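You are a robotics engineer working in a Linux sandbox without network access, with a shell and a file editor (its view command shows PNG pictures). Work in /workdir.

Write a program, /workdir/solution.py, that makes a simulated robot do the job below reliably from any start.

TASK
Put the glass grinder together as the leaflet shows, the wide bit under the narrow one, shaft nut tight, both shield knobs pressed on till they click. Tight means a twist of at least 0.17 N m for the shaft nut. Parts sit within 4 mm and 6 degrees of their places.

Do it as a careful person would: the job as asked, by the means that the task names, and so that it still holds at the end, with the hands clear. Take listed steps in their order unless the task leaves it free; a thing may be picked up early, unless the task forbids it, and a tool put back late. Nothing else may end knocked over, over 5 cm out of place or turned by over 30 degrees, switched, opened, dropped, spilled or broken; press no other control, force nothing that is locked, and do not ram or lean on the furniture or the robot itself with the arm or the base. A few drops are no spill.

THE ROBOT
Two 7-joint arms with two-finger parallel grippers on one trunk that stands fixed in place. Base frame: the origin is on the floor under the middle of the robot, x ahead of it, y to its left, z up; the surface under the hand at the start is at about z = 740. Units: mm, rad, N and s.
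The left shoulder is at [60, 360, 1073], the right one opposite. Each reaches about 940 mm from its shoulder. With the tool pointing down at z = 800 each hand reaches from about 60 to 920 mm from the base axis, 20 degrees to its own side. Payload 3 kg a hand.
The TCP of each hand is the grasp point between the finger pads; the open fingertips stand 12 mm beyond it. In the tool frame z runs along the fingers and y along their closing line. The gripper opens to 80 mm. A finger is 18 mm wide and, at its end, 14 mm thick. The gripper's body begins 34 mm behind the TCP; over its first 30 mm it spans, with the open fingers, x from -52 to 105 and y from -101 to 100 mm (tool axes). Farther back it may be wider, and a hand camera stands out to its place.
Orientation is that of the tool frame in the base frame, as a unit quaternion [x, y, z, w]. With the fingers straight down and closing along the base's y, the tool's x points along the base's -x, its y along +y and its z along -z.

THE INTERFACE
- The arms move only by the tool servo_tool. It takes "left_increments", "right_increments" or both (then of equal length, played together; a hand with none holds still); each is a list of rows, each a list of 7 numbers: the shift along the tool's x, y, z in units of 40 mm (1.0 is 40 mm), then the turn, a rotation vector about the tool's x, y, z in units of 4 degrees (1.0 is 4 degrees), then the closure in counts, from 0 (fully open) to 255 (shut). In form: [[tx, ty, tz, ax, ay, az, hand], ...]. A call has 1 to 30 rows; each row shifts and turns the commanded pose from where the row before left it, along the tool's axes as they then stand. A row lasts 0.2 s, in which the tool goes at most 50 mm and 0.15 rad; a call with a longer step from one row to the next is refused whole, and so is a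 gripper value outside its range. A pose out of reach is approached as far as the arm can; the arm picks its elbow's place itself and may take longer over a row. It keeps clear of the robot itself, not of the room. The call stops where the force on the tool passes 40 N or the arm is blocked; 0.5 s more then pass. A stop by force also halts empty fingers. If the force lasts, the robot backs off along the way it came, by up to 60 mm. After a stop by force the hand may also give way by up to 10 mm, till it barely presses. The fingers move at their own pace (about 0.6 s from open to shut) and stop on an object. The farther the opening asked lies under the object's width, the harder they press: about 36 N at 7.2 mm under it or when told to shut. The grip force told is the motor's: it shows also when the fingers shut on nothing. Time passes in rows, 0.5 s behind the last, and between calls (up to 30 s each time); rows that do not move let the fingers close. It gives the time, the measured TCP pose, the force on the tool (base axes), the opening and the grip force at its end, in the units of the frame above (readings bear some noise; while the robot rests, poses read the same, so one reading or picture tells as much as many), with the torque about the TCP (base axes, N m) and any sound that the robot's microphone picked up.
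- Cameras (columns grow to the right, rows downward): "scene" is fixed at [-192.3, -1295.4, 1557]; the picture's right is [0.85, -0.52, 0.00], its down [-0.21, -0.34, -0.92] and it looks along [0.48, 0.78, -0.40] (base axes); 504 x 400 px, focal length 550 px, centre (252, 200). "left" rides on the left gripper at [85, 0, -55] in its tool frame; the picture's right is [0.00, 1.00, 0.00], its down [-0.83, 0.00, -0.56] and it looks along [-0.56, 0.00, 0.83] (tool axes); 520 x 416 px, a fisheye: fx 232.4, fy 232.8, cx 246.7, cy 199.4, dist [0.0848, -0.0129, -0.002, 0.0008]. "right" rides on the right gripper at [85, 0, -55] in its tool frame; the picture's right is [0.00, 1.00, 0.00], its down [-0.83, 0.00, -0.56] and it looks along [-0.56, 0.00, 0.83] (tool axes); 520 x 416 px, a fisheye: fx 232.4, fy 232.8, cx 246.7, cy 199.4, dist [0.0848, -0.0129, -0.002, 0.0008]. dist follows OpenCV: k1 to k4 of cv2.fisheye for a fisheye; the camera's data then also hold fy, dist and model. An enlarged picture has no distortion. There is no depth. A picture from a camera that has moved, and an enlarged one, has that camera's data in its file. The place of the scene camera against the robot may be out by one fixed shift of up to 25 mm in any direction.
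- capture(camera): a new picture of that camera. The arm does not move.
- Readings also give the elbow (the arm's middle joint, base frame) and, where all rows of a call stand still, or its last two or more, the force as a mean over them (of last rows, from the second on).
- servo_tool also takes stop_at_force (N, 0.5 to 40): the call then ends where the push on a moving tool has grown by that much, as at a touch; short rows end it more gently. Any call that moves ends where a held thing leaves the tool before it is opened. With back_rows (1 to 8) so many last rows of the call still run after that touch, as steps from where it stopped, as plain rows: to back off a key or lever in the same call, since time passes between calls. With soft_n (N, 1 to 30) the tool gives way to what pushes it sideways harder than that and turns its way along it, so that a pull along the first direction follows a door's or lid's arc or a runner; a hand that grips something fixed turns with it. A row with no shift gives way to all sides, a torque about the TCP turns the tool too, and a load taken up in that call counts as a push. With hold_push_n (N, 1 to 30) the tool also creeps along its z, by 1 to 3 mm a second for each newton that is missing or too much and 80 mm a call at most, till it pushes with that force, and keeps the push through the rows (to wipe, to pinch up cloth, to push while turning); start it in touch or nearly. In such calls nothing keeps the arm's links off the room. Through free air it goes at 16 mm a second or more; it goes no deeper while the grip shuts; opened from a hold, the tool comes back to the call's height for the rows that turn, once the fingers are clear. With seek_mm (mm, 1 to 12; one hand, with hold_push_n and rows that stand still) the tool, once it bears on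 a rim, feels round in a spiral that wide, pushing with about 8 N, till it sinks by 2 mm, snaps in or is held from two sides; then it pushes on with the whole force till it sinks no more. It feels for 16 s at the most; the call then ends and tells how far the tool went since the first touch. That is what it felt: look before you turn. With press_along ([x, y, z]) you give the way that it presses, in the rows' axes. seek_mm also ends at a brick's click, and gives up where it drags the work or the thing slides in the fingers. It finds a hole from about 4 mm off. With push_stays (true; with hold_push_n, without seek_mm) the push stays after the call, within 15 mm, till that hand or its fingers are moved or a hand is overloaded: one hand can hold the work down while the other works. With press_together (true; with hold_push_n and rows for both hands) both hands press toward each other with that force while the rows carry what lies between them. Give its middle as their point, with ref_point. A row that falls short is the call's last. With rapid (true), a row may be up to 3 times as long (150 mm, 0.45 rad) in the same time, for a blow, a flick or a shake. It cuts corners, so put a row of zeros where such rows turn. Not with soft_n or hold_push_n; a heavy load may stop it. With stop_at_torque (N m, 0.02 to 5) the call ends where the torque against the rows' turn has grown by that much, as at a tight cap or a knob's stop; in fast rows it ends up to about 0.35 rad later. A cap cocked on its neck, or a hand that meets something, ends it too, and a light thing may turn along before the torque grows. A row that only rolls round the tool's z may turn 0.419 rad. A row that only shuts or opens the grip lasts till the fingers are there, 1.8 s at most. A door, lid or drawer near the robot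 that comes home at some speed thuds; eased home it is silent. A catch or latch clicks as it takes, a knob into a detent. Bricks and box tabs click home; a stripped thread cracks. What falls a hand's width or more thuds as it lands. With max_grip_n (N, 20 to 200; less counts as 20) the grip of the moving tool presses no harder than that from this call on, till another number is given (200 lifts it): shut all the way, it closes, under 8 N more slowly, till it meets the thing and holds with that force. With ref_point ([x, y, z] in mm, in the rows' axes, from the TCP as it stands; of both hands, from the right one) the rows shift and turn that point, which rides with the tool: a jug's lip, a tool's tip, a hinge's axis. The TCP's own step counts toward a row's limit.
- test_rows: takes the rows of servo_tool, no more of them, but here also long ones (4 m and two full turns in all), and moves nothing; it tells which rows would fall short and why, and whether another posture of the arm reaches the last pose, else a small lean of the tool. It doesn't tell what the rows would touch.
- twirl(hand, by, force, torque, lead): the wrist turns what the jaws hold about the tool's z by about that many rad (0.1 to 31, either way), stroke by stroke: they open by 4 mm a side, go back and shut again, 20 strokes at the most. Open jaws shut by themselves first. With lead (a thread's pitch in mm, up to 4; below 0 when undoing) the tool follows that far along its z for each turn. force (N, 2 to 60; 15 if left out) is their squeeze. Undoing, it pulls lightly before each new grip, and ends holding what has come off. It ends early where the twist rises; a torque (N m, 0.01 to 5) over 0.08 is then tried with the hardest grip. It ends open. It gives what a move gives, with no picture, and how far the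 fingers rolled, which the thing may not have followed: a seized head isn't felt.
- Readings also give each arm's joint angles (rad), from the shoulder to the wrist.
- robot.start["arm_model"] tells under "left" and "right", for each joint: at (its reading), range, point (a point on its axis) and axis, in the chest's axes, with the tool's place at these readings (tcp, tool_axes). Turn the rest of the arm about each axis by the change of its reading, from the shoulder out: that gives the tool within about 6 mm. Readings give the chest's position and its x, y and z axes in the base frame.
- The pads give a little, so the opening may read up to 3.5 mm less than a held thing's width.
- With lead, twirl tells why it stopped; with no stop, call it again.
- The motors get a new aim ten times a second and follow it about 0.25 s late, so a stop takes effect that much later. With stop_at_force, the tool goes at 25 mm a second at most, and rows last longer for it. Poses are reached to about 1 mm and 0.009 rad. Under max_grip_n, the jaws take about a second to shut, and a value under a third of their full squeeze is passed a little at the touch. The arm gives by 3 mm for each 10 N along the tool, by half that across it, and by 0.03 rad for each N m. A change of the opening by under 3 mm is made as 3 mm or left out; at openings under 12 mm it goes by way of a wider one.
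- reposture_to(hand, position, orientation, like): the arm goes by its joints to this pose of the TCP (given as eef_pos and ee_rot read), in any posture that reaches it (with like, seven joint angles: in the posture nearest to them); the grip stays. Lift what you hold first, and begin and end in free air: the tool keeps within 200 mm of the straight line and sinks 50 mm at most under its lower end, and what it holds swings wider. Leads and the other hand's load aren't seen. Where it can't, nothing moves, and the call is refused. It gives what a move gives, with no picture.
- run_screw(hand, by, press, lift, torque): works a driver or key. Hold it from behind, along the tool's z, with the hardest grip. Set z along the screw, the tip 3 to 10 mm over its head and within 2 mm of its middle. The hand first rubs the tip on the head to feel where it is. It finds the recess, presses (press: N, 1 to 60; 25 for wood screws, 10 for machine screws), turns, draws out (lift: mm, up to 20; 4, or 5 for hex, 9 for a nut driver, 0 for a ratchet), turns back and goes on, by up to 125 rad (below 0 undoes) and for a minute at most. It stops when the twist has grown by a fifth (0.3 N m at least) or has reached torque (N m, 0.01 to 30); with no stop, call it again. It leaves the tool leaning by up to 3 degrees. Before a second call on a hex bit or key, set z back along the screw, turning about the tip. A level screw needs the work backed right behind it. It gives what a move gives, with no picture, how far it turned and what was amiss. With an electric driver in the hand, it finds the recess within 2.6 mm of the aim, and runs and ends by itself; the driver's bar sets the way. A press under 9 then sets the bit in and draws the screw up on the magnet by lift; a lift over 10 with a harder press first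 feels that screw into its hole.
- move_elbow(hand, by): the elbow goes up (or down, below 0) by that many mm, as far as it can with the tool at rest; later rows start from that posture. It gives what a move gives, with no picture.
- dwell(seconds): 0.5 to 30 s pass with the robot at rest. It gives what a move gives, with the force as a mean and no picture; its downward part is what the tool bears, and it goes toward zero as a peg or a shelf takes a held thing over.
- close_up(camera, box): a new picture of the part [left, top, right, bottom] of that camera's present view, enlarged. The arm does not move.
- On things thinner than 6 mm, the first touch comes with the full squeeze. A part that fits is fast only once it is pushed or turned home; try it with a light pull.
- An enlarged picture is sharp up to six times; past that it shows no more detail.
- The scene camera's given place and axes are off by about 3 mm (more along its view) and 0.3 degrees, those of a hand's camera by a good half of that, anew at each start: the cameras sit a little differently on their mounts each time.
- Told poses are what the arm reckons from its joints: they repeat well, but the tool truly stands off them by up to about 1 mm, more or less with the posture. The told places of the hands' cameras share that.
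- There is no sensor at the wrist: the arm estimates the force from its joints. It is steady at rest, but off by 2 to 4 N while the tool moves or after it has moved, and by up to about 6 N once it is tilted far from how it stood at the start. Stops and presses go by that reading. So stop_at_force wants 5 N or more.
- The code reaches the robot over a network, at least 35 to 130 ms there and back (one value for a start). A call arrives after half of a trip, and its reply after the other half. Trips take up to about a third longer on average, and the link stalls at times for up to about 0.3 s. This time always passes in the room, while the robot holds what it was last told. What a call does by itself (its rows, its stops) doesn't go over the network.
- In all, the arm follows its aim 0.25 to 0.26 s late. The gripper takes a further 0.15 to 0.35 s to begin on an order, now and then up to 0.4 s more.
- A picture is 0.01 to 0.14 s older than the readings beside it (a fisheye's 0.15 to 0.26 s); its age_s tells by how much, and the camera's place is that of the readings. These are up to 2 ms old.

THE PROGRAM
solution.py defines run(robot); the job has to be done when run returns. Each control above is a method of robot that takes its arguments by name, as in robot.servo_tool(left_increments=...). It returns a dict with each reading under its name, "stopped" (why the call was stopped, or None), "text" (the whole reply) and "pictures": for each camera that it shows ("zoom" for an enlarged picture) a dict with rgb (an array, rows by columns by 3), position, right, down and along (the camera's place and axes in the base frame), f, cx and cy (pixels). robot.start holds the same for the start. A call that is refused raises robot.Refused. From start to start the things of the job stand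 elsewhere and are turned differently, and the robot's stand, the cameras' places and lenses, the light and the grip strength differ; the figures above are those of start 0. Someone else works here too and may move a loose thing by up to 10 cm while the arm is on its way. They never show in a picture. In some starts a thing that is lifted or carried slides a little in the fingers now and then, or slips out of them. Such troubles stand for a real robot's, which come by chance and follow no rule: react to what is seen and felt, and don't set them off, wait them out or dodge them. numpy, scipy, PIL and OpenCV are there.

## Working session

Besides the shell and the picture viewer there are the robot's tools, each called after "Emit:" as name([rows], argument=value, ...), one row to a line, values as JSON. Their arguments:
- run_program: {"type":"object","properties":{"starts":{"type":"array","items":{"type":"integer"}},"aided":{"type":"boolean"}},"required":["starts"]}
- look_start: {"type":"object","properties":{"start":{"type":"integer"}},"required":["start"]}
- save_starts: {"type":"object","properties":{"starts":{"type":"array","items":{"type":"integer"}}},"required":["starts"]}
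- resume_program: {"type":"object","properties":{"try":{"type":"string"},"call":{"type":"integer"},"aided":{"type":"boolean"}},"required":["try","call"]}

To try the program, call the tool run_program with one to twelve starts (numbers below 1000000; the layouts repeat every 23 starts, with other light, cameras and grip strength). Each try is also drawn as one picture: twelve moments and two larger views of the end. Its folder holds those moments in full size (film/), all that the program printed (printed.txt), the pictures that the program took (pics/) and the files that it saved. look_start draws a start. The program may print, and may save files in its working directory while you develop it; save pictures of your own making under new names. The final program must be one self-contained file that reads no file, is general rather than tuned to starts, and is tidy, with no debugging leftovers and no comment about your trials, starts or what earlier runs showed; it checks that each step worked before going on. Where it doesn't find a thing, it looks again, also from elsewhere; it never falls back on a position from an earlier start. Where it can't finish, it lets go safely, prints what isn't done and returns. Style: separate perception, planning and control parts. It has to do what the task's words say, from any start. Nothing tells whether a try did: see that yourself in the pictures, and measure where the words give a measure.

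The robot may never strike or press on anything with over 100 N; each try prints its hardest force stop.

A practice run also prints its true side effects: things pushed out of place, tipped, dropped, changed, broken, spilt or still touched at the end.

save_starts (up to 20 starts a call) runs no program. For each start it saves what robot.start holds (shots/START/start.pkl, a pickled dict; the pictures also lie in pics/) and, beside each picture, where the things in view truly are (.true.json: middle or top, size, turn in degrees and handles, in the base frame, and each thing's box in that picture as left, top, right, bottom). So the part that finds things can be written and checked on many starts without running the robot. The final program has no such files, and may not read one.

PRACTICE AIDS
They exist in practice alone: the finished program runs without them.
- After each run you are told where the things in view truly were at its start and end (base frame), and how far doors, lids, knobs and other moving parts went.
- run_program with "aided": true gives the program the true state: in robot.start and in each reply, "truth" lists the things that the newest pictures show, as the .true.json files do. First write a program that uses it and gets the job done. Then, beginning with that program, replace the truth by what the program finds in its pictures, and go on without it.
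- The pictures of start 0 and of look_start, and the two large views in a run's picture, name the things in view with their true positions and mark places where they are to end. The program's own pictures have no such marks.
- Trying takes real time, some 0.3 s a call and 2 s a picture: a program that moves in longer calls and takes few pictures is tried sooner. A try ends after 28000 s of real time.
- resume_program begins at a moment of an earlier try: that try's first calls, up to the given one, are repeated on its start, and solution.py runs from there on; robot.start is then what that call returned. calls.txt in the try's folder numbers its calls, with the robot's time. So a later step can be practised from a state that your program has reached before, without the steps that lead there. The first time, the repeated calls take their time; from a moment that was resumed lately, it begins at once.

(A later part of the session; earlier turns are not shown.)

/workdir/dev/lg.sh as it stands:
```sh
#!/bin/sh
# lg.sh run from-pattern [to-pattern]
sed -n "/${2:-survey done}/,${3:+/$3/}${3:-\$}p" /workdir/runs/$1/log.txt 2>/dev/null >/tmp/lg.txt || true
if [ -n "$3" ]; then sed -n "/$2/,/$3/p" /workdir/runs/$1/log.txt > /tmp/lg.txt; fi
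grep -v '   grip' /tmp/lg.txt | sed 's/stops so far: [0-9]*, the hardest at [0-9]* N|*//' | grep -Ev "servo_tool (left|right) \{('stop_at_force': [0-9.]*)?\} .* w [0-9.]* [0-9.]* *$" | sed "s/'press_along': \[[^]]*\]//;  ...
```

Emit:
run_program(starts=[0,4,10,17,1,9,6,5], aided=true)

```text
start 0: the program ran to its end; ended at 1882 s after 1108 calls; force stops 1, the hardest at 40 N; side effects: none; picture: runs/039_start0/film.png
truly, at the start (base frame, mm): grinder housing middle [665.0, 190.0, 815.0], turned -1.0 degrees; water tray middle [564.0, 450.0, 755.0], turned 41.0 degrees; work grid middle [765.0, 392.0, 748.0], turned 8.0 degrees; work grid middle [780.0, 605.0, 748.0], turned -29.0 degrees; shaft seal middle [400.0, 170.0, 744.0], turned -33.0 degrees; wide grinding bit middle [585.0, -269.0, 752.0], turned 155.0 degrees; narrow grinding bit middle [544.0, -246.0, 750.0], turned 91.0 degrees; wick sponge middle [805.0, -13.0, 761.0], turned -162.0 degrees; filler block middle [744.0, -119.0, 752.0], turned 79.0 degrees; straight fence middle [700.0, 13.0, 759.0], turned -161.0 degrees; wide splash guard middle [856.0, -191.0, 794.0], turned 3.0 degrees; narrow splash guard middle [850.0, -101.0, 794.0], turned 3.0 degrees; shield post middle [673.0, -129.0, 818.0], turned -91.0 degrees; narrow splash guard middle [853.0, -146.0, 794.0], turned 3.0 degrees; shield post middle [672.0, -184.0, 818.0], turned -91.0 degrees; eye shield middle [563.0, 656.0, 750.0], turned -177.0 degrees
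truly, at the end (base frame, mm): grinder housing middle [665.0, 190.0, 815.0], turned -1.0 degrees; water tray middle [665.0, 185.0, 825.0], turned -1.0 degrees; work grid middle [620.0, 185.0, 842.0], turned 179.0 degrees; work grid middle [710.0, 183.0, 842.0], turned -1.0 degrees; shaft seal middle [664.0, 185.0, 830.0], turned -25.0 degrees; wide grinding bit middle [664.0, 185.0, 846.0], turned 86.0 degrees; narrow grinding bit middle [665.0, 185.0, 868.0], turned 127.0 degrees; wick sponge middle [666.0, 207.0, 835.0], turned -1.0 degrees; filler block middle [665.0, 162.0, 826.0], turned -1.0 degrees; straight fence middle [665.0, 132.0, 843.0], turned 179.0 degrees; wide splash guard middle [665.0, 274.0, 853.0], turned -1.0 degrees; narrow splash guard middle [851.0, -100.0, 794.0], turned 3.0 degrees; shield post middle [673.0, -129.0, 818.0], turned -91.0 degrees; narrow splash guard middle [563.0, 237.0, 852.0], turned 89.0 degrees; shield post middle [672.0, -184.0, 818.0], turned -91.0 degrees; eye shield middle [563.0, 656.0, 750.0], turned -177.0 degrees
narrow guard: the narrow guard is not where it was
narrow guard: the narrow guard is not where it was
narrow guard: the narrow guard is not where it was
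narrow guard: the narrow guard is not where it was
narrow guard: the narrow guard is not where it was
narrow guard: the narrow guard is not where it was
narrow guard: the narrow guard is not where it was
narrow guard: the narrow guard is not where it was
narrow guard: the narrow guard is not where it was
narrow guard: the narrow guard is not where it was
narrow guard: the narrow guard is not where it was
narrow guard: the narrow guard is not where it was

start 4: the program ran to its end; ended at 2344 s after 1341 calls; force stops 0; side effects: none; picture: runs/039_start4/film.png
truly, at the start (base frame, mm): grinder housing middle [703.0, 196.0, 815.0], turned -94.0 degrees; water tray middle [537.0, 439.0, 755.0], turned 95.0 degrees; work grid middle [714.0, 426.0, 748.0], turned 15.0 degrees; work grid middle [887.0, 536.0, 748.0], turned 22.0 degrees; shaft seal middle [465.0, 71.0, 744.0], turned -35.0 degrees; wide grinding bit middle [765.0, -15.0, 752.0], turned -8.0 degrees; narrow grinding bit middle [665.0, -87.0, 764.0], turned -158.0 degrees; wick sponge middle [527.0, 115.0, 761.0], turned -41.0 degrees; filler block middle [471.0, -175.0, 752.0], turned 131.0 degrees; straight fence middle [682.0, -254.0, 752.0], turned 3.0 degrees; wide splash guard middle [841.0, -214.0, 794.0], turned 4.0 degrees; narrow splash guard middle [835.0, -124.0, 794.0], turned 4.0 degrees; shield post middle [686.0, -128.0, 818.0], turned -89.0 degrees; narrow splash guard middle [838.0, -169.0, 794.0], turned 4.0 degrees; shield post middle [687.0, -183.0, 818.0], turned -89.0 degrees; eye shield middle [558.0, 656.0, 750.0], turned -28.0 degrees
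truly, at the end (base frame, mm): grinder housing middle [703.0, 195.0, 815.0], turned -94.0 degrees; water tray middle [698.0, 196.0, 825.0], turned -94.0 degrees; work grid middle [701.0, 241.0, 842.0], turned 86.0 degrees; work grid middle [696.0, 150.0, 842.0], turned -93.0 degrees; shaft seal middle [698.0, 196.0, 830.0], turned 1.0 degrees; wide grinding bit middle [698.0, 196.0, 846.0], turned -44.0 degrees; narrow grinding bit middle [698.0, 196.0, 868.0], turned -131.0 degrees; wick sponge middle [721.0, 194.0, 835.0], turned 87.0 degrees; filler block middle [676.0, 197.0, 826.0], turned -94.0 degrees; straight fence middle [646.0, 199.0, 843.0], turned 87.0 degrees; wide splash guard middle [786.0, 190.0, 852.0], turned 86.0 degrees; narrow splash guard middle [740.0, 90.0, 852.0], turned -4.0 degrees; shield post middle [706.0, 302.0, 874.0], turned -51.0 degrees; narrow splash guard middle [755.0, 298.0, 852.0], turned -4.0 degrees; shield post middle [691.0, 89.0, 874.0], turned 26.0 degrees; eye shield middle [698.0, 196.0, 935.0], turned -94.0 degrees
water tray: the water tray is not in the fingers
fence: the fence has slid in the fingers
wide guard: the wide guard is not in its seat
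narrow guard: the narrow guard has slid in the fingers
shield knob: the shield knob is not in its seat
shield knob: the housing is not where it was
shield knob: the housing is not to be made out
shield knob: no hand can move the shield knob
shield knob: no hand can move the shield knob
shield knob: no hand can move the shield knob
shield knob: no hand can move the shield knob
shield knob: no hand can move the shield knob
shield knob: no hand can move the shield knob
shield knob: no hand can move the shield knob
shield knob: no hand can move the shield knob
shield knob: no hand can move the shield knob

start 10: the program ran to its end; ended at 897 s after 529 calls; force stops 0; side effects: none; picture: runs/039_start10/film.png
truly, at the start (base frame, mm): grinder housing middle [676.0, 89.0, 815.0], turned -176.0 degrees; water tray middle [539.0, 293.0, 755.0], turned -177.0 degrees; work grid middle [755.0, 390.0, 748.0], turned 10.0 degrees; work grid middle [940.0, 475.0, 748.0], turned -149.0 degrees; shaft seal middle [615.0, -133.0, 758.0], turned -162.0 degrees; wide grinding bit middle [561.0, -318.0, 752.0], turned 8.0 degrees; narrow grinding bit middle [463.0, -37.0, 750.0], turned -44.0 degrees; wick sponge middle [528.0, -49.0, 761.0], turned -171.0 degrees; filler block middle [473.0, 127.0, 752.0], turned -6.0 degrees; straight fence middle [476.0, -144.0, 752.0], turned 48.0 degrees; wide splash guard middle [853.0, -244.0, 794.0], turned 6.0 degrees; narrow splash guard middle [844.0, -154.0, 794.0], turned 6.0 degrees; shield post middle [686.0, -205.0, 818.0], turned -90.0 degrees; narrow splash guard middle [849.0, -199.0, 794.0], turned 6.0 degrees; shield post middle [686.0, -260.0, 818.0], turned -90.0 degrees; eye shield middle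 [556.0, 556.0, 750.0], turned 128.0 degrees
truly, at the end (base frame, mm): grinder housing middle [676.0, 89.0, 815.0], turned -176.0 degrees; water tray middle [381.0, 49.0, 768.0], turned -175.0 degrees; work grid middle [755.0, 390.0, 748.0], turned 10.0 degrees; work grid middle [940.0, 475.0, 748.0], turned -149.0 degrees; shaft seal middle [615.0, -133.0, 758.0], turned -162.0 degrees; wide grinding bit middle [561.0, -318.0, 752.0], turned 8.0 degrees; narrow grinding bit middle [463.0, -37.0, 750.0], turned -44.0 degrees; wick sponge middle [528.0, -49.0, 761.0], turned -171.0 degrees; filler block middle [474.0, 128.0, 752.0], turned -6.0 degrees; straight fence middle [476.0, -144.0, 752.0], turned 48.0 degrees; wide splash guard middle [853.0, -244.0, 794.0], turned 6.0 degrees; narrow splash guard middle [844.0, -154.0, 794.0], turned 6.0 degrees; shield post middle [686.0, -205.0, 818.0], turned -90.0 degrees; narrow splash guard middle [849.0, -199.0, 794.0], turned 6.0 degrees; shield post middle [686.0, -260.0, 818.0], turned -90.0 degrees; eye shield middle [556.0, 556.0, 750.0], turned 128.0 degrees
water tray: the housing is not where it was
water tray: the housing is not where it was
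water tray: the housing is not where it was
water tray: the housing is not where it was
water tray: the housing is not where it was
water tray: the housing is not where it was
water tray: the housing is not where it was
water tray: the housing is not where it was
water tray: the housing is not where it was
water tray: the housing is not where it was
water tray: the housing is not where it was
water tray: the housing is not where it was
water tray: the housing is not where it was
water tray: the left arm did not get through: out of reach

start 17: the program ran to its end; ended at 2757 s after 1630 calls; force stops 1, the hardest at 40 N; side effects: grinder side is still touched; picture: runs/039_start17/film.png
truly, at the start (base frame, mm): grinder housing middle [679.0, 234.0, 815.0], turned 159.0 degrees; water tray middle [555.0, 496.0, 755.0], turned 173.0 degrees; work grid middle [762.0, 470.0, 748.0], turned -6.0 degrees; work grid middle [902.0, 635.0, 748.0], turned -176.0 degrees; shaft seal middle [625.0, -316.0, 744.0], turned 41.0 degrees; wide grinding bit middle [486.0, -201.0, 752.0], turned -168.0 degrees; narrow grinding bit middle [624.0, -229.0, 750.0], turned -26.0 degrees; wick sponge middle [737.0, 27.0, 761.0], turned -9.0 degrees; filler block middle [531.0, 11.0, 766.0], turned 37.0 degrees; straight fence middle [492.0, 138.0, 752.0], turned 72.0 degrees; wide splash guard middle [842.0, -196.0, 794.0], turned -14.0 degrees; narrow splash guard middle [863.0, -108.0, 794.0], turned -14.0 degrees; shield post middle [675.0, -130.0, 818.0], turned -90.0 degrees; narrow splash guard middle [852.0, -152.0, 794.0], turned -14.0 degrees; shield post middle [675.0, -185.0, 818.0], turned -90.0 degrees; eye shield middle [606.0, 648.0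, 750.0], turned -174.0 degrees
truly, at the end (base frame, mm): grinder housing middle [679.0, 234.0, 815.0], turned 159.0 degrees; water tray middle [681.0, 239.0, 825.0], turned 159.0 degrees; work grid middle [722.0, 222.0, 842.0], turned -21.0 degrees; work grid middle [638.0, 255.0, 842.0], turned 159.0 degrees; shaft seal middle [681.0, 239.0, 830.0], turned 137.0 degrees; wide grinding bit middle [681.0, 239.0, 846.0], turned 92.0 degrees; narrow grinding bit middle [681.0, 239.0, 868.0], turned -77.0 degrees; wick sponge middle [673.0, 218.0, 835.0], turned 159.0 degrees; filler block middle [689.0, 260.0, 826.0], turned 159.0 degrees; straight fence middle [698.0, 287.0, 843.0], turned 159.0 degrees; wide splash guard middle [647.0, 153.0, 852.0], turned -21.0 degrees; narrow splash guard middle [863.0, -108.0, 794.0], turned -14.0 degrees; shield post middle [675.0, -130.0, 818.0], turned -90.0 degrees; narrow splash guard middle [752.0, 163.0, 893.0], turned 68.0 degrees; shield post middle [675.0, -185.0, 818.0], turned -90.0 degrees; eye shield middle [606.0, 648.0, 750.0], turned -174.0 degrees
water tray: the housing is not where it was
water tray: the housing is not where it was
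water tray: the housing is not where it was
water tray: the housing is not where it was
work grid: the work grid is not where it was
wide guard: the wide guard is not in its seat
wide guard: the wide guard is nowhere to be seen
wide guard: the wide guard is nowhere to be seen
wide guard: the wide guard is nowhere to be seen
narrow guard: the right arm did not get through: out of reach
narrow guard: the narrow guard has slid in the fingers
narrow guard: the right arm did not get through: out of reach
narrow guard: the right arm did not get through: out of reach
narrow guard: the narrow guard has slid in the fingers
narrow guard: the right arm did not get through: out of reach
narrow guard: the right arm did not get through: out of reach
narrow guard: the right arm did not get through: out of reach
EXC ile "solution.py", line 2924, in call
    if time.time()-DEV['t0']>DEV.get('cap',5000) or DEV.get('mish',0)>DEV.get('most',16): raise RuntimeError('dev cap')
                                                                                          ^^^^^^^^^^^^^^^^^^^^^^^^^^^^^
RuntimeError: dev cap

start 1: the program ran to its end; ended at 1336 s after 692 calls; force stops 0; side effects: none; picture: runs/039_start1/film.png
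truly, at the start (base frame, mm): grinder housing middle [740.0, 141.0, 815.0], turned -90.0 degrees; water tray middle [561.0, 412.0, 755.0], turned -3.0 degrees; work grid middle [731.0, 362.0, 748.0], turned 11.0 degrees; work grid middle [896.0, 438.0, 748.0], turned -95.0 degrees; shaft seal middle [619.0, -94.0, 758.0], turned -54.0 degrees; wide grinding bit middle [834.0, -30.0, 752.0], turned 115.0 degrees; narrow grinding bit middle [638.0, -183.0, 764.0], turned 116.0 degrees; wick sponge middle [627.0, -286.0, 761.0], turned -43.0 degrees; filler block middle [558.0, -89.0, 752.0], turned -117.0 degrees; straight fence middle [720.0, -43.0, 768.0], turned 135.0 degrees; wide splash guard middle [887.0, -271.0, 794.0], turned 6.0 degrees; narrow splash guard middle [879.0, -181.0, 794.0], turned 6.0 degrees; shield post middle [730.0, -166.0, 818.0], turned -89.0 degrees; narrow splash guard middle [883.0, -226.0, 794.0], turned 6.0 degrees; shield post middle [730.0, -221.0, 818.0], turned -89.0 degrees; eye shield middle [780.0, 610.0, 750.0], turned -27.0 degrees
truly, at the end (base frame, mm): grinder housing middle [732.0, 144.0, 815.0], turned -90.0 degrees; water tray middle [379.0, 141.0, 755.0], turned -89.0 degrees; work grid middle [731.0, 362.0, 748.0], turned 11.0 degrees; work grid middle [896.0, 438.0, 748.0], turned -95.0 degrees; shaft seal middle [619.0, -94.0, 758.0], turned -54.0 degrees; wide grinding bit middle [380.0, 5.0, 752.0], turned 139.0 degrees; narrow grinding bit middle [638.0, -183.0, 764.0], turned 116.0 degrees; wick sponge middle [627.0, -286.0, 761.0], turned -43.0 degrees; filler block middle [558.0, -89.0, 752.0], turned -117.0 degrees; straight fence middle [720.0, -43.0, 768.0], turned 135.0 degrees; wide splash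 guard middle [887.0, -271.0, 794.0], turned 6.0 degrees; narrow splash guard middle [879.0, -181.0, 794.0], turned 6.0 degrees; shield post middle [730.0, -166.0, 818.0], turned -89.0 degrees; narrow splash guard middle [883.0, -226.0, 794.0], turned 6.0 degrees; shield post middle [730.0, -221.0, 818.0], turned -89.0 degrees; eye shield middle [780.0, 610.0, 750.0], turned -27.0 degrees
water tray: the housing is not where it was
water tray: the housing is not where it was
water tray: the housing is not where it was
water tray: the housing is not where it was
water tray: the housing is not where it was
water tray: the housing is not where it was
water tray: the housing is not where it was
water tray: the housing is not where it was
water tray: the housing is not where it was
water tray: the housing is not where it was
water tray: the housing is not where it was
water tray: the housing is not where it was
water tray: the housing is not where it was
water tray: the housing is not where it was

start 9: the program ran to its end; ended at 2617 s after 1514 calls; force stops 1, the hardest at 57 N; side effects: none; picture: runs/039_start9/film.png
truly, at the start (base frame, mm): grinder housing middle [654.0, 295.0, 815.0], turned -90.0 degrees; water tray middle [544.0, 540.0, 755.0], turned -178.0 degrees; work grid middle [714.0, 560.0, 748.0], turned 14.0 degrees; work grid middle [892.0, 617.0, 748.0], turned -5.0 degrees; shaft seal middle [785.0, 248.0, 744.0], turned -106.0 degrees; wide grinding bit middle [533.0, -1.0, 766.0], turned -113.0 degrees; narrow grinding bit middle [796.0, 167.0, 750.0], turned -94.0 degrees; wick sponge middle [510.0, -141.0, 761.0], turned 31.0 degrees; filler block middle [518.0, 287.0, 752.0], turned 78.0 degrees; straight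 fence middle [498.0, 137.0, 760.0], turned -14.0 degrees; wide splash guard middle [848.0, -100.0, 794.0], turned 9.0 degrees; narrow splash guard middle [834.0, -11.0, 794.0], turned 9.0 degrees; shield post middle [636.0, 5.0, 818.0], turned -88.0 degrees; narrow splash guard middle [841.0, -55.0, 794.0], turned 9.0 degrees; shield post middle [638.0, -50.0, 818.0], turned -88.0 degrees; eye shield middle [673.0, 774.0, 750.0], turned 161.0 degrees
truly, at the end (base frame, mm): grinder housing middle [654.0, 295.0, 815.0], turned -90.0 degrees; water tray middle [649.0, 296.0, 825.0], turned 91.0 degrees; work grid middle [648.0, 341.0, 842.0], turned 90.0 degrees; work grid middle [650.0, 251.0, 842.0], turned -89.0 degrees; wide grinding bit middle [649.0, 295.0, 846.0], turned -137.0 degrees; narrow grinding bit middle [649.0, 295.0, 868.0], turned -30.0 degrees; wick sponge middle [672.0, 296.0, 835.0], turned 90.0 degrees; filler block middle [627.0, 295.0, 826.0], turned 90.0 degrees; straight fence middle [597.0, 297.0, 843.0], turned 91.0 degrees; wide splash guard middle [737.0, 296.0, 852.0], turned 90.0 degrees; narrow splash guard middle [698.0, 403.0, 852.0], turned -180.0 degrees; shield post middle [650.0, 189.0, 874.0], turned -97.0 degrees; narrow splash guard middle [700.0, 192.0, 852.0], turned 0.0 degrees; shield post middle [648.0, 402.0, 874.0], turned -28.0 degrees; eye shield middle [650.0, 296.0, 935.0], turned 91.0 degrees; shaft nut middle [649.0, 295.0, 884.0], turned -119.0 degrees
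work grid: the work grid is not where it was
wide guard: the wide guard is not in its seat
narrow guard: the narrow guard is not in its seat
shield knob: the housing is not where it was
shield knob: the housing is not to be made out
shield knob: the left arm did not get through: out of reach
shield knob: the left arm did not get through: out of reach
shield knob: no hand can get at the shield knob
shield knob: no hand can get at the shield knob
shield knob: no hand can get at the shield knob
shield knob: no hand can get at the shield knob
shield knob: no hand can get at the shield knob
shield knob: no hand can get at the shield knob
shield knob: no hand can get at the shield knob
shield knob: no hand can get at the shield knob
shield knob: no hand can get at the shield knob
shield knob: no hand can get at the shield knob
EXC ile "solution.py", line 2924, in call
    if time.time()-DEV['t0']>DEV.get('cap',5000) or DEV.get('mish',0)>DEV.get('most',16): raise RuntimeError('dev cap')
                                                                                          ^^^^^^^^^^^^^^^^^^^^^^^^^^^^^
RuntimeError: dev cap

start 6: the program ran to its end; ended at 1026 s after 581 calls; force stops 0; side effects: none; picture: runs/039_start6/film.png
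truly, at the start (base frame, mm): grinder housing middle [538.0, 176.0, 815.0], turned -172.0 degrees; water tray middle [538.0, 458.0, 755.0], turned -73.0 degrees; work grid middle [720.0, 506.0, 748.0], turned -16.0 degrees; work grid middle [920.0, 519.0, 748.0], turned -67.0 degrees; shaft seal middle [638.0, -16.0, 758.0], turned -125.0 degrees; wide grinding bit middle [480.0, 14.0, 752.0], turned -123.0 degrees; narrow grinding bit middle [692.0, -88.0, 764.0], turned -85.0 degrees; wick sponge middle [503.0, -43.0, 761.0], turned -24.0 degrees; filler block middle [867.0, -238.0, 752.0], turned 9.0 degrees; straight fence middle [539.0, -228.0, 746.0], turned 116.0 degrees; wide splash guard middle [842.0, -184.0, 794.0], turned 0.0 degrees; narrow splash guard middle [843.0, -94.0, 794.0], turned 0.0 degrees; shield post middle [682.0, -122.0, 818.0], turned -89.0 degrees; narrow splash guard middle [843.0, -139.0, 794.0], turned 0.0 degrees; shield post middle [683.0, -177.0, 818.0], turned -89.0 degrees; eye shield middle [621.0, 683.0, 750.0], turned 169.0 degrees
truly, at the end (base frame, mm): grinder housing middle [538.0, 176.0, 815.0], turned -172.0 degrees; water tray middle [380.0, -86.0, 755.0], turned 9.0 degrees; work grid middle [720.0, 506.0, 748.0], turned -16.0 degrees; work grid middle [920.0, 519.0, 748.0], turned -67.0 degrees; shaft seal middle [638.0, -16.0, 758.0], turned -125.0 degrees; wide grinding bit middle [480.0, 14.0, 752.0], turned -123.0 degrees; narrow grinding bit middle [692.0, -88.0, 764.0], turned -85.0 degrees; wick sponge middle [503.0, -43.0, 761.0], turned -24.0 degrees; filler block middle [867.0, -238.0, 752.0], turned 9.0 degrees; straight fence middle [539.0, -228.0, 746.0], turned 116.0 degrees; wide splash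 guard middle [842.0, -184.0, 794.0], turned 0.0 degrees; narrow splash guard middle [843.0, -94.0, 794.0], turned 0.0 degrees; shield post middle [682.0, -122.0, 818.0], turned -89.0 degrees; narrow splash guard middle [843.0, -139.0, 794.0], turned 0.0 degrees; shield post middle [683.0, -177.0, 818.0], turned -89.0 degrees; eye shield middle [621.0, 683.0, 750.0], turned 169.0 degrees
water tray: the housing is not where it was
water tray: the housing is not where it was
water tray: the housing is not where it was
water tray: the housing is not where it was
water tray: the water tray has slid in the fingers
water tray: the housing is not where it was
water tray: the housing is not where it was
water tray: the housing is not where it was
water tray: the housing is not where it was
water tray: the housing is not where it was
water tray: the housing is not where it was
water tray: the water tray has slid in the fingers
water tray: the housing is not where it was
water tray: the housing is not where it was

start 5: the program ran to its end; ended at 2316 s after 1337 calls; force stops 0; side effects: none; picture: runs/039_start5/film.png
truly, at the start (base frame, mm): grinder housing middle [695.0, 84.0, 815.0], turned 88.0 degrees; water tray middle [536.0, 354.0, 755.0], turned 152.0 degrees; work grid middle [731.0, 396.0, 748.0], turned -179.0 degrees; work grid middle [889.0, 374.0, 748.0], turned -111.0 degrees; shaft seal middle [466.0, 12.0, 744.0], turned 124.0 degrees; wide grinding bit middle [436.0, -113.0, 752.0], turned -100.0 degrees; narrow grinding bit middle [728.0, -135.0, 750.0], turned -131.0 degrees; wick sponge middle [682.0, -363.0, 761.0], turned -110.0 degrees; filler block middle [918.0, -209.0, 752.0], turned -28.0 degrees; straight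 fence middle [490.0, -279.0, 766.0], turned 153.0 degrees; wide splash guard middle [820.0, -306.0, 794.0], turned 1.0 degrees; narrow splash guard middle [818.0, -216.0, 794.0], turned 1.0 degrees; shield post middle [596.0, -249.0, 818.0], turned -100.0 degrees; narrow splash guard middle [819.0, -261.0, 794.0], turned 1.0 degrees; shield post middle [587.0, -303.0, 818.0], turned -100.0 degrees; eye shield middle [600.0, 603.0, 750.0], turned -173.0 degrees
truly, at the end (base frame, mm): grinder housing middle [695.0, 83.0, 815.0], turned 88.0 degrees; water tray middle [700.0, 84.0, 825.0], turned 88.0 degrees; work grid middle [698.0, 38.0, 842.0], turned -93.0 degrees; work grid middle [702.0, 129.0, 842.0], turned 88.0 degrees; shaft seal middle [700.0, 83.0, 830.0], turned -173.0 degrees; wide grinding bit middle [700.0, 83.0, 846.0], turned -25.0 degrees; narrow grinding bit middle [700.0, 83.0, 868.0], turned -99.0 degrees; wick sponge middle [677.0, 84.0, 835.0], turned -92.0 degrees; filler block middle [723.0, 83.0, 826.0], turned -93.0 degrees; straight fence middle [752.0, 80.0, 843.0], turned 87.0 degrees; wide splash guard middle [608.0, 86.0, 852.0], turned 88.0 degrees; narrow splash guard middle [655.0, 192.0, 852.0], turned -2.0 degrees; shield post middle [696.0, -24.0, 874.0], turned -92.0 degrees; narrow splash guard middle [646.0, -19.0, 853.0], turned -2.0 degrees; shield post middle [704.0, 190.0, 874.0], turned -43.0 degrees; eye shield middle [500.0, 50.0, 750.0], turned 90.0 degrees
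wick sponge: the wick sponge has slipped
wick sponge: the wick sponge has slid in the fingers
work grid: the work grid is not in the fingers
fence: the fence is not in its seat
fence: the fence has slid in the fingers
shield post: the shield post has slid in the fingers
eye shield: the eye shield does not go into its seat
eye shield: the housing is not to be made out
EXC  in attempt
    stance = self.take_up(step)
  File "solution.py", line 2695, in take_up
    route, thing = min(routes, key=lambda pair: pair[0].cost, default=(None, things[0]))
                                                                             ~~~~~~^^^
IndexError: list index out of range
```

```bash
cd /workdir/dev; for s in 10 1 6 17; do echo == $s; W=170 ./lg.sh 039_start$s "===== water" | grep -E 'group|held|MISHAP' | head -8; done; grep -h 'END cpu' ../runs/039_*/log.txt
```

```text
== 10
[62 c221 t348] held water tray d(tool) [0.4 0.1 0. -0.3 0.2 0.1] err [-0.1 0.4 0.4] [60, 61]
[63 c225 t355] group housing d [-0.1 0.4 0.2 0. -0. 0.1] err [-0.4 -0. 0.2] s 0.25 [62]
[65 c227 t355] held water tray d(tool) [-0. 0. 0.1 -0.1 0. 0. ] err [-0.5 0. 0.7] [63, 64] 0.2s
[67 c232 t361] held water tray d(tool) [-0. 0. -0. -0. 0. 0.] err [0.2 -0.5 0.9] [65, 66] 0.2s
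[67 c232 t361] group housing d [0.1 0.1 0.2 -0. 0. -0. ] err [-0.3 0. 0.4] s 0.15 [62, 65, 66]
[67 c232 t361] MISHAP the housing is not where it was
[70 c244 t386] group housing d [-0. -0. 0. -0. -0. 0.] err [-0.4 0.1 0.4] s 0.61 [67, 68, 69]
[71 c250 t398] group housing d [-0. 0.4 0. 0. -0. 0.1] err [-0.4 0.4 0. ] s 0.22 [70]
== 1
[84 c356 t628] held water tray d(tool) [-0.2 0.2 0.5 0.2 0.1 0.2] err [0.3 -0.5 1.2] [82, 83] 0.2s
[85 c360 t638] group housing d [0.7 -0. 0. -0. 0. 0. ] err [0.3 -0.6 0. ] s 0.32 [84]
[87 c362 t638] held water tray d(tool) [0. 0.1 0.2 0.2 0. -0.1] err [0. -0.7 0.3] [85, 86] 0.2s
[89 c367 t644] held water tray d(tool) [-0. 0. -0.1 0.1 -0. 0. ] err [0.2 -0.9 1.3] [87, 88] 0.2s
[89 c367 t644] group housing d [-0.2 -0.1 0.3 0.1 -0. 0. ] err [0. -0.7 0.3] s 0.20 [84, 87, 88]
[89 c367 t644] MISHAP the housing is not where it was
[92 c381 t676] group housing d [-0.1 0.2 -0.5 0.1 0.1 0.1] err [-0.3 0.8 -1.8] s 0.44 [89, 90, 91]
[93 c387 t693] group housing d [0.8 0.2 0.1 -0. 0. -0.2] err [0.3 1. 0.1] s 0.19 [92]
== 6
[63 c236 t404] held water tray d(tool) [0. -0. 0.5 -0.1 -0.1 -0.2] err [-0.2 0.2 0.3] [61, 62]
[64 c240 t413] group housing d [0.1 -0. 0.2 0. 0. 0. ] err [-0.8 -0.3 0.2] s 0.27 [63]
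[66 c242 t413] held water tray d(tool) [0.1 -0. 0.1 -0.1 -0.1 -0. ] err [0.5 -0.3 0.2] [64, 65]
[68 c247 t420] held water tray d(tool) [-0.1 0. -0. -0. 0. -0. ] err [-0.2 -0.2 0. ] [66, 67]
[68 c247 t420] group housing d [0.5 0.3 -0. -0. 0. -0. ] err [-0.3 -0.1 0.1] s 0.16 [63, 66, 67]
[68 c247 t420] MISHAP the housing is not where it was
[71 c263 t452] group housing d [-0.1 -0. 0.1 0. 0. -0. ] err [-1. 0.5 0.7] s 0.65 [68, 69, 70]
[72 c270 t467] group housing d [0.1 -0.9 -0.1 -0. -0. 0.2] err [-0.9 -0.2 -0.1] s 0.28 [71]
== 17
[65 c233 t373] held water tray d(tool) [-0. 0.2 0.6 -0.4 -0.1 -0.1] err [-0.3 1.4 0.5] [63, 64]
[66 c237 t380] group housing d [0.2 0.5 0.3 0. -0. 0.1] err [-0. 0.2 0.3] s 0.21 [65]
[68 c239 t380] held water tray d(tool) [-0. -0. 0.2 0. 0. -0. ] err [-0.4 1. 0.8] [66, 67] 0.2s
[70 c244 t386] held water tray d(tool) [-0.1 0. -0.1 -0. 0. -0. ] err [-0.3 0.7 0.6] [68, 69] 0.2s
[70 c244 t386] group housing d [0.3 0.5 0.2 -0. 0. 0. ] err [0.2 0.7 0.5] s 0.16 [65, 68, 69]
[70 c244 t386] MISHAP the housing is not where it was
[71 c249 t398] MISHAP the right arm finds no way
[73 c255 t408] group housing d [0.1 0. 0. 0. 0.1 0. ] err [-0.1 0.7 0.2] s 0.53 [70, 71, 72]
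[225 c1108 t1882] END cpu 115 real 1458 mem 225
[173 c692 t1336] END cpu 83 real 987 mem 241
[154 c529 t897] END cpu 40 real 688 mem 217
[388 c1631 t2757] END cpu 104 real 1994 mem 228
[259 c1341 t2344] END cpu 111 real 2172 mem 240
[259 c1337 t2316] END cpu 101 real 1947 mem 246
[154 c581 t1026] END cpu 60 real 800 mem 215
[270 c1515 t2617] END cpu 156 real 3211 mem 238
```

```bash
cd /workdir/dev; W=190 ./lg.sh 039_start4 "===== eye shield" | head -70
```

```text
[209 c1080 t1885] ===== eye shield state15_1080.pkl cpu 87 real 1592
[209 c1080 t1885] route eye shield [559. 656. 749.] ('0.4', 'left', '[559. 656. 758.] yaw -28 lean 0', 'direct [698. 195. 944.] yaw -94 lean 0') 0.7s
[210 c1086 t1897] near eye shield [558.3 655.9 750.8] yaw 152.1 tilt 0.2 err [0.3 -0.1 0.8] d [-0.3 0.4 1.6 0.1 -0. 0. ] s 0.97 [209]
[212 c1101 t1913] held eye shield d(tool) [0.3 0.1 0. -0.2 0. 0. ] err [-0.2 -0.1 0.4] [210, 211]
[212 c1101 t1913] route eye shield [559. 656. 797.] ('0.0', 'left', '[559. 656. 806.] yaw -28 lean 0', 'direct [698. 195. 944.] yaw -94 lean 0')
[213 c1104 t1920] group housing d [-0. 0.8 0.4 -0. -0.1 0.1] err [0.4 0.2 0.4] s 0.65 [212]
[215 c1106 t1920] held eye shield d(tool) [-0.6 0. 0.2 -0.2 0. -0.1] err [0.2 -0.5 0.3] [213, 214]
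[217 c1111 t1925] held eye shield d(tool) [0.2 0.1 0. 0.1 -0. -0.1] err [0.5 -0.8 0.6] [215, 216]
[217 c1111 t1925] group housing d [0.1 -0.5 -0.4 -0.1 0. 0. ] err [0.5 -0.3 -0. ] s 0.62 [212, 215, 216] 0.3s
[217 c1111 t1925] refit shield post [705.4 302.5 873.6] yaw -93.7 tilt 0.3 err [-0.6 0.5 -0.4] d [-0.1 0. 0. -0.1 0.1 -0. ] s 0.68 [212, 215, 216]
[217 c1111 t1925] refit shield post [691.7 88.1 874. ] yaw -93.7 tilt 0.4 err [0.7 -0.9 0. ] d [0.3 0.1 0. -0.1 0.3 -0. ] s 0.12 [212, 215, 216]
[217 c1117 t1933] lowered, left 0.0
[219 c1124 t1942] SEATED [0.6 -1.4 0. ] s 0.72 TRUE off [-0. 2. -1.] tilt 0 [217, 218]
[219 c1124 t1942] ===== shield knob state16_1124.pkl cpu 89 real 1636
[219 c1124 t1942] route shield knob [803. -41. 748.] ('3.9', 'left', '[801. -42. 760.] yaw -163 lean 45', 'direct [707. 306. 949.] yaw 56 lean 45') 1.3s
[219 c1124 t1942] route shield knob [498. -94. 747.] ('0.9', 'left', '[499. -94. 757.] yaw -19 lean 0', 'direct [705. 304. 946.] yaw 11 lean 0') 0.3s
[220 c1128 t1950] near shield knob [499.4 -94. 747.9] yaw -49.1 tilt 0.2 d [0.9 0.4 0.5 -0. 0. 0.2] s 0.90 [219]
[221 c1142 t1965] held shield knob d(tool) [0.4 0. 0.2 -0.2 -0. -0. ] [220]
[221 c1142 t1965] route shield knob [499. -93. 795.] ('0.1', 'left', '[499. -94. 804.] yaw -19 lean 0', 'direct [706. 304. 946.] yaw 56 lean 0')
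[222 c1145 t1972] group housing d [0.1 -0.2 -0.5 0. 0. 0. ] err [0.7 -0.7 -0.5] s 0.68 [221]
[223 c1146 t1972] held shield knob d(tool) [-0.5 0. 0.3 -0.2 0.7 0.1] [222]
[224 c1150 t1977] held shield knob d(tool) [-0.1 -0. 0. 0. 0.1 0. ] [223]
[224 c1150 t1977] group housing d [0.7 0.7 -0.4 0.1 0.1 -0. ] err [1.4 -0. -0.9] s 0.60 [221, 223]
[224 c1150 t1977] refit shield post [707.8 305.2 872.8] yaw -94.0 tilt 1.0 err [1.8 3.2 -1.2] d [1.1 0.1 0. -0.2 0.9 0. ] s 0.24 [221, 223]
[224 c1159 t1988] left f7.0 [708.6, 313.0, 947.1] F [0.6, 2.2, 0.8] w 18.9 43.4 stop 9: force
[224 c1159 t1988] lowered, left 2.5
[224 c1160 t2005] left {push: 28, , 'seek_mm': 3} [708.8, 309.8, 947.2] F [1.5, 1.9, 8.1] w 18.9 44.7 went: [-0.1, -3.0, 0.2]
[224 c1161 t2007] left {push: 28, } [710.8, 310.2, 946.2] F [1.6, 3.3, 27.3] w 18.9 44.0 
[226 c1169 t2018] SEATED [1.7 2.7 1.4] s 0.50 [224, 225]
[226 c1169 t2018] regrip ('left', '[709. 313. 944.] yaw -79 lean 0') 1.0s
[227 c1173 t2024] near shield knob [711. 312.7 937.2] yaw -93.6 tilt 0.1 d [2.4 -0.7 -0.5 0.2 0.1 0.3] s 0.65 [226]
[227 c1182 t2035] left f7.0 [709.8, 313.8, 946.4] F [0.5, 2.2, 1.4] w 18.5 44.2 stop 4: force
[227 c1182 t2035] lowered, left 3.2
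[227 c1183 t2052] left {push: 28, , 'seek_mm': 3} [710.7, 310.7, 946.6] F [0.1, 3.1, 9.2] w 18.5 43.7 went: [0.0, -2.5, 0.0]
[227 c1184 t2055] left {push: 28, } [712.2, 310.4, 945.9] F [-1.1, 3.4, 28.4] w 18.9 44.6 
[229 c1193 t2068] SEATED [1.7 1.9 4.9] s 0.53 [227, 228]
[229 c1193 t2068] regrip ('left', '[709. 313. 944.] yaw -79 lean 0') 1.3s
[230 c1197 t2075] near shield knob [710.8 310.4 934.5] yaw -93.1 tilt 0.0 d [2.2 -3. -0.6 0.2 0.1 0.9] s 0.79 [229]
[230 c1209 t2088] lowered, left -0.0
[230 c1210 t2106] left {push: 28, , 'seek_mm': 3} [711.3, 314.1, 943.2] F [1.3, 2.2, 11.2] w 18.9 44.1 went: [1.7, 0.5, 0.0]
[230 c1211 t2108] left {push: 28, } [713.8, 314.5, 942.4] F [-1.0, 3.6, 26.2] w 18.9 43.2 
[230 c1212 t2110] left {} [714.5, 315.5, 942.9] F [0.6, 1.0, 0.0] w 29.0 0.0 heard: thud
[232 c1220 t2121] SEATED [0.6 -0.1 1.3] s 0.04 [230, 231]
[234 c1230 t2144] SEATED [0.8 0.4 0.6] s 0.03 [230, 231, 232, 233]
[234 c1230 t2144] MISHAP the shield knob is not in its seat
[236 c1236 t2152] SEATED [0.7 0.5 2.1] s 0.04 [234, 235]
[238 c1243 t2162] examine shield knob [702.5 309. 748.7] yaw -6.5 tilt 89.9 score 0.00 0.5s
[247 c1271 t2203] examine shield knob [720.5 368.2 750.3] yaw 19.5 tilt 89.4 score 0.79 0.3s
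[247 c1271 t2203] route shield knob [803. -41. 748.] ('3.9', 'left', '[801. -42. 758.] yaw -163 lean 45', 'direct [708. 311. 946.] yaw -94 lean 46') 1.1s
[247 c1271 t2203] route shield knob [720. 368. 750.] ('16.3', 'left', '[720. 372. 763.] yaw 40 lean 37', 'rest [387. 11. 760.] yaw -140 lean 15') 8.1s
[248 c1277 t2225] near shield knob [803.5 -40.9 748.1] yaw -41.9 tilt 0.1 d [0.8 -0. 0.6 0. -0. 0.8] s 0.86 [247]
[249 c1291 t2241] held shield knob d(tool) [0.5 0. -0.4 -0.1 0.2 -0. ] [248]
[249 c1291 t2241] route shield knob [803. -41. 796.] ('1.3', 'left', '[801. -42. 806.] yaw -162 lean 45', 'direct [708. 311. 945.] yaw -94 lean 46')
[250 c1296 t2251] group housing d [-0.6 1. -2.6 0. 0. -0. ] err [0.9 0.7 -2.6] s 0.04 [249]
[250 c1296 t2251] MISHAP the housing is not where it was
[253 c1309 t2279] group housing d [-0.7 1.3 -4.7 0.1 0. 0. ] err [-0.9 1.6 -4.5] s 0.12 [250, 251, 252] 0.4s
[253 c1309 t2279] group housing d [-1.5 2.9 -9.4 0. 0.1 0.1] err [-1.6 3.1 -9.1] s 0.12 [250, 251, 252] 0.4s
[256 c1318 t2292] group housing d [-2.6 6.1 -17.8 0.1 0.1 -0. ] err [-2.8 6.5 -18. ] s 0.12 [253, 254, 255] 0.4s
[256 c1318 t2292] group housing d [-4.1 13.7 -30.9 0. 0. 0. ] err [-4.5 14. -31. ] s 0.08 [253, 254, 255] 0.3s
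[259 c1327 t2305] group housing d [-4.9 38.8 -46.6 0. 0. -0. ] err [-4.9 39.1 -46.8] s 0.00 [256, 257, 258] 0.2s
[259 c1327 t2305] group housing d [25. 221.1 -45.3 -0. 0. -0.4] err [24.8 221.3 -45.3] s 0.00 [256, 257, 258] 0.2s
[259 c1327 t2305] MISHAP the housing is not to be made out
[259 c1328 t2308] route shield knob [425. 479. 1093.] None
[259 c1328 t2308] route shield knob [425. 479. 1093.] None
[259 c1328 t2308] MISHAP no hand can move the shield knob
[259 c1329 t2310] route shield knob [425. 479. 1093.] None
[259 c1329 t2310] route shield knob [425. 479. 1093.] None
[259 c1329 t2310] MISHAP no hand can move the shield knob
[259 c1329 t2310] route shield knob [425. 479. 1093.] None
[259 c1329 t2310] route shield knob [425. 479. 1093.] None
```

```bash
cd /workdir/dev; W=190 ./lg.sh 039_start9 "===== eye shield" | head -50; echo; W=190 ./lg.sh 039_start5 "===== eye shield" | head -50
```

```text
[197 c995 t1642] ===== eye shield state15_995.pkl cpu 64 real 1324
[197 c995 t1642] route eye shield [673. 774. 751.] ('0.2', 'left', '[673. 774. 759.] yaw -19 lean 1', 'direct [649. 295. 945.] yaw -89 lean 0') 0.7s
[198 c1000 t1652] near eye shield [673. 774.5 750.7] yaw 161.2 tilt 0.4 err [-0. 0.5 0.7] d [0.4 0.4 -0.2 -0.2 -0.3 -0. ] s 0.90 [197]
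[200 c1010 t1663] held eye shield d(tool) [-0.5 -0. 0.1 -0.3 0.1 0.1] err [-0.9 0.6 0.3] [198, 199]
[200 c1010 t1663] route eye shield [673. 775. 797.] ('0.0', 'left', '[673. 775. 806.] yaw -19 lean 0', 'direct [649. 296. 946.] yaw -89 lean 0')
[201 c1013 t1670] group housing d [0.8 0.3 -0.3 0.1 -0.1 0.1] err [0.7 1.3 -0.3] s 0.64 [200]
[203 c1015 t1670] held eye shield d(tool) [-0.4 0.1 0.1 -0. 0.1 -0.1] err [0.3 -0.1 0.7] [201, 202]
[205 c1020 t1675] held eye shield d(tool) [-0. 0.1 0.1 0.1 0. -0.1] err [-0.3 0. 0.8] [203, 204]
[205 c1020 t1675] group housing d [0.1 -0.1 0.2 0. -0.1 0. ] err [0.7 1.1 -0.1] s 0.64 [200, 203, 204] 0.3s
[205 c1020 t1675] refit shield post [648. 402.9 874. ] yaw -89.3 tilt 0.1 err [-0. 0.9 0. ] d [-0.2 -0. -0. 0. 0.2 -0. ] s 0.66 [200, 203, 204]
[205 c1020 t1675] refit shield post [650.6 188.9 873.8] yaw -89.3 tilt 0.5 err [0.6 0.9 -0.2] d [-0.2 -0.2 0. 0.2 -0.2 -0. ] s 0.05 [200, 203, 204]
[205 c1029 t1686] lowered, left -0.7
[207 c1036 t1696] SEATED [0.2 -1. 1.4] s 0.69 TRUE off [-0. 0. -1.] tilt 0 [205, 206]
[207 c1036 t1696] ===== shield knob state16_1036.pkl cpu 67 real 1374
[207 c1036 t1696] route shield knob [784. 121. 748.] ('4.2', 'left', '[783. 119. 760.] yaw -121 lean 45', 'direct [649. 404. 950.] yaw 46 lean 45') 1.5s
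[207 c1036 t1696] route shield knob [476. -24. 747.] ('2.4', 'left', '[470. -23. 757.] yaw -4 lean 0', 'direct [646. 397. 947.] yaw 76 lean 0') 1.0s
[208 c1041 t1706] near shield knob [475.5 -23.6 748.1] yaw 10.7 tilt 0.2 d [-0.4 0. 0.7 0.1 -0. -0.2] s 0.73 [207]
[209 c1054 t1722] held shield knob d(tool) [-0.1 0.1 -0.1 -0.2 0.3 -0. ] [208]
[209 c1054 t1722] route shield knob [476. -23. 795.] ('0.2', 'left', '[470. -23. 804.] yaw -4 lean 0', 'direct [646. 396. 947.] yaw 76 lean 1')
[210 c1058 t1730] group housing d [-0.8 -0.4 -0.6 0. -0. -0.1] err [0.2 0.9 -0.6] s 0.86 [209]
[211 c1059 t1730] held shield knob d(tool) [0.1 -0. -0.1 -0. -0.2 0. ] [210]
[212 c1063 t1735] held shield knob d(tool) [-0.1 -0. 0.1 -0. -0. 0. ] [211]
[212 c1063 t1735] group housing d [-0.1 -0. -0.4 -0. 0. -0. ] err [0.2 0.8 -1. ] s 0.64 [209, 211] 0.3s
[212 c1063 t1735] refit shield post [647.8 402.2 873. ] yaw -89.4 tilt 0.1 err [-0.2 0.2 -1. ] d [0.1 0.1 -0. -0. -0.1 0. ] s 0.39 [209, 211]
[212 c1072 t1745] left f7.0 [646.9, 394.3, 954.7] F [0.3, 0.6, -0.1] w 18.9 43.8 stop 5: force
[212 c1072 t1745] lowered, left 8.9
[212 c1073 t1762] left {push: 28, , 'seek_mm': 3} [649.7, 395.2, 947.7] F [0.5, 0.3, 6.7] w 18.9 44.0 went: [2.7, 0.1, 0.1]
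[212 c1074 t1779] left {push: 28, , 'seek_mm': 3} [650.0, 392.6, 947.8] F [0.9, 0.4, 5.8] w 18.7 44.2 went: [0.1, -2.8, 0.0]
[212 c1075 t1782] left {push: 28, } [651.2, 392.5, 945.9] F [-1.3, 1.7, 27.6] w 18.7 43.8 heard: snap
[214 c1083 t1793] SEATED [1.6 0.8 0.4] s 0.85 [212, 213]
[214 c1083 t1793] regrip ('left', '[647. 400. 946.] yaw -14 lean 0') 0.5s
[215 c1087 t1797] near shield knob [648.1 402.1 936.9] yaw -89.3 tilt 0.1 d [0.7 1.6 0.4 -0. 0. 0. ] s 0.82 [214]
[215 c1099 t1811] lowered, left 0.1
[215 c1100 t1828] left {push: 28, , 'seek_mm': 3} [648.6, 399.3, 945.7] F [-0.5, 3.3, 5.6] w 18.5 44.4 went: [0.3, -1.9, -0.1]
[215 c1101 t1830] left {push: 28, } [649.9, 398.9, 945.7] F [-1.2, 2.7, 27.8] w 18.5 43.9 
[217 c1109 t1841] SEATED [1. 0.3 0.4] s 0.85 [215, 216]
[217 c1109 t1841] regrip ('left', '[647. 400. 946.] yaw -150 lean 0') 0.5s
[218 c1113 t1846] near shield knob [648. 401. 936.8] yaw -89.1 tilt 0.2 d [0.5 0.6 0.3 0. 0.1 0.2] s 0.92 [217]
[218 c1125 t1860] lowered, left 0.2
[218 c1126 t1877] left {push: 28, , 'seek_mm': 3} [647.4, 398.2, 945.9] F [0.4, 4.4, 7.5] w 18.5 43.7 went: [0.2, -2.3, -0.3]
[218 c1127 t1879] left {push: 28, } [648.9, 398.0, 945.3] F [-1.6, 3.4, 27.4] w 18.5 44.2 
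[220 c1135 t1891] SEATED [1.8 0.8 0.3] s 0.89 [218, 219]
[220 c1135 t1891] regrip ('left', '[647. 400. 946.] yaw -14 lean 0') 0.5s
[221 c1139 t1896] near shield knob [648.1 402. 936.9] yaw -89.3 tilt 0.1 d [0.6 1.6 0.5 0. 0. 0. ] s 0.83 [220]
[221 c1151 t1909] lowered, left -0.2
[221 c1152 t1926] left {push: 28, , 'seek_mm': 3} [649.8, 401.1, 945.7] F [-0.7, 1.2, 9.0] w 18.5 43.9 went: [2.4, 0.3, 0.1]
[221 c1153 t1929] left {push: 28, } [652.1, 401.1, 945.6] F [0.3, -0.7, 27.5] w 18.5 44.4 
[223 c1161 t1940] SEATED [1.8 0.4 0.6] s 0.85 [221, 222]
[223 c1161 t1940] regrip ('left', '[647. 400. 946.] yaw -150 lean 0') 0.5s
[224 c1165 t1945] near shield knob [648.1 402.1 936.7] yaw -89.3 tilt 0.1 d [0.6 1.6 0.3 -0.1 0.1 0. ] s 0.91 [223]

[241 c1261 t2153] ===== eye shield state15_1261.pkl cpu 95 real 1678
[241 c1261 t2153] route eye shield [600. 603. 752.] ('1.8', 'left', '[600. 603. 760.] yaw 97 lean 0', 'direct [700. 83. 944.] yaw -2 lean 0') 0.6s
[243 c1266 t2161] near eye shield [599.7 602.5 750.5] yaw 6.5 tilt 0.2 err [-0.3 -0.5 0.5] d [-0.2 -0.2 -1. 0.1 0.1 -0.1] s 0.95 [241, 242]
[245 c1276 t2173] held eye shield d(tool) [-0.6 -0.2 0.3 -0.3 -0.1 0.1] err [0.2 -0.2 0.6] [243, 244] 0.2s
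[245 c1276 t2173] route eye shield [599. 603. 798.] ('0.1', 'left', '[599. 602. 806.] yaw 97 lean 0', 'direct [700. 84. 944.] yaw -2 lean 0')
[246 c1279 t2181] group housing d [0.9 0.5 -0.6 0.1 0. -0. ] err [0.7 0.2 -0.6] s 0.62 [245]
[248 c1281 t2181] held eye shield d(tool) [-0.5 -0. 0.7 0.3 0.9 0.3] err [1. -0.6 0.1] [246, 247] 0.2s
[250 c1286 t2186] held eye shield d(tool) [-0.1 -0. -0. 0. -0.2 0.1] err [1.3 -0.7 -0.5] [248, 249] 0.2s
[250 c1286 t2186] group housing d [0.4 -0.3 -2. 0. 0. 0. ] err [1. -0.1 -2.5] s 0.61 [245, 248, 249] 0.4s
[250 c1286 t2186] refit shield post [699.1 -25. 868.8] yaw 88.1 tilt 1.2 err [3.1 -1. -5.2] d [1. 0.2 0. -0.1 0.8 -0. ] s 0.15 [245, 248, 249]
[250 c1286 t2186] refit shield post [705.1 190.6 870.4] yaw 88.1 tilt 0.9 err [0.1 0.6 -3.6] d [-0.2 -0.5 -0. 0.8 0.3 0. ] s 0.15 [245, 248, 249]
[250 c1294 t2196] left f7.0 [704.9, 86.1, 950.8] F [0.1, 1.9, 1.1] w 59.8 34.9 stop 2: force
[250 c1294 t2196] lowered, left 12.3
[250 c1295 t2213] left {push: 12.0, , 'seek_mm': 3} [707.8, 85.8, 949.6] F [-0.1, 0.6, 6.8] w 59.8 35.0 went: [2.1, 0.6, 0.1]
[250 c1296 t2230] left {push: 12.0, , 'seek_mm': 3} [709.8, 86.2, 949.9] F [-1.0, 1.4, 8.4] w 59.8 35.1 went: [2.1, 0.4, 0.0]
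[250 c1296 t2230] MISHAP the eye shield does not go into its seat
[253 c1309 t2256] group housing d [0.2 0.9 -4.7 0. -0. -0.1] err [0.1 1.1 -5.2] s 0.26 [250, 251, 252] 0.4s
[253 c1309 t2256] group housing d [0.5 1.5 -9.4 -0. 0.1 -0.3] err [0.5 1.6 -9.5] s 0.12 [250, 251, 252] 0.4s
[256 c1319 t2274] group housing d [1.2 3.9 -17.4 0. -0.1 0.1] err [1.2 4.3 -17.1] s 0.13 [253, 254, 255] 0.4s
[256 c1319 t2274] group housing d [1.7 6.7 -30.4 -0. 0. -0.2] err [1.7 7.2 -30.4] s 0.10 [253, 254, 255] 0.3s
[259 c1329 t2292] group housing d [0.9 12.9 -47.8 0.1 -0.1 0. ] err [0.9 13.2 -47.6] s 0.02 [256, 257, 258] 0.2s
[259 c1329 t2292] group housing d [-19.2 26.7 -64.4 0.1 -0.1 -0.1] err [-19.1 27. -64.1] s 0.00 [256, 257, 258]
[259 c1329 t2292] MISHAP the housing is not to be made out
[259 c1329 t2292] route eye shield [422. 480. 1088.] None
[259 c1337 t2316] Traceback (most recent call last):
 File "solution.py", line 3041, in run
 if not w.do(step) and step not in w.placed:
 ~~~~^^^^^^
 File "solution.py", line 3008, in g
 def g(*a,**k): fn(*a);return f(*a,**k)
 ~^^^^^^^^
 File "solution.py", line 2869, in do
 return self.persist(step.name, lambda: self.attempt(step)) or self.is_done(step)
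 ~~~~~~~~~~~~^^^^^^^^^^^^^^^^^^^^^^^^^^^^^^^^^^^^^^^
 File "solution.py", line 2861, in persist
 if work():
 ~~~~^^
 File "solution.py", line 2869, in <lambda>
 return self.persist(step.name, lambda: self.attempt(step)) or self.is_done(step)
 ~~~~~~~~~~~~^^^^^^
 File "solution.py", line 2849, in attempt
 stance = self.take_up(step)
 File "solution.py", line 2695, in take_up
 route, thing = min(routes, key=lambda pair: pair[0].cost, default=(None, things[0]))
 ~~~~~~^^^
IndexError: list index out of range

[259 c1337 t2316] END cpu 101 real 1947 mem 246
```

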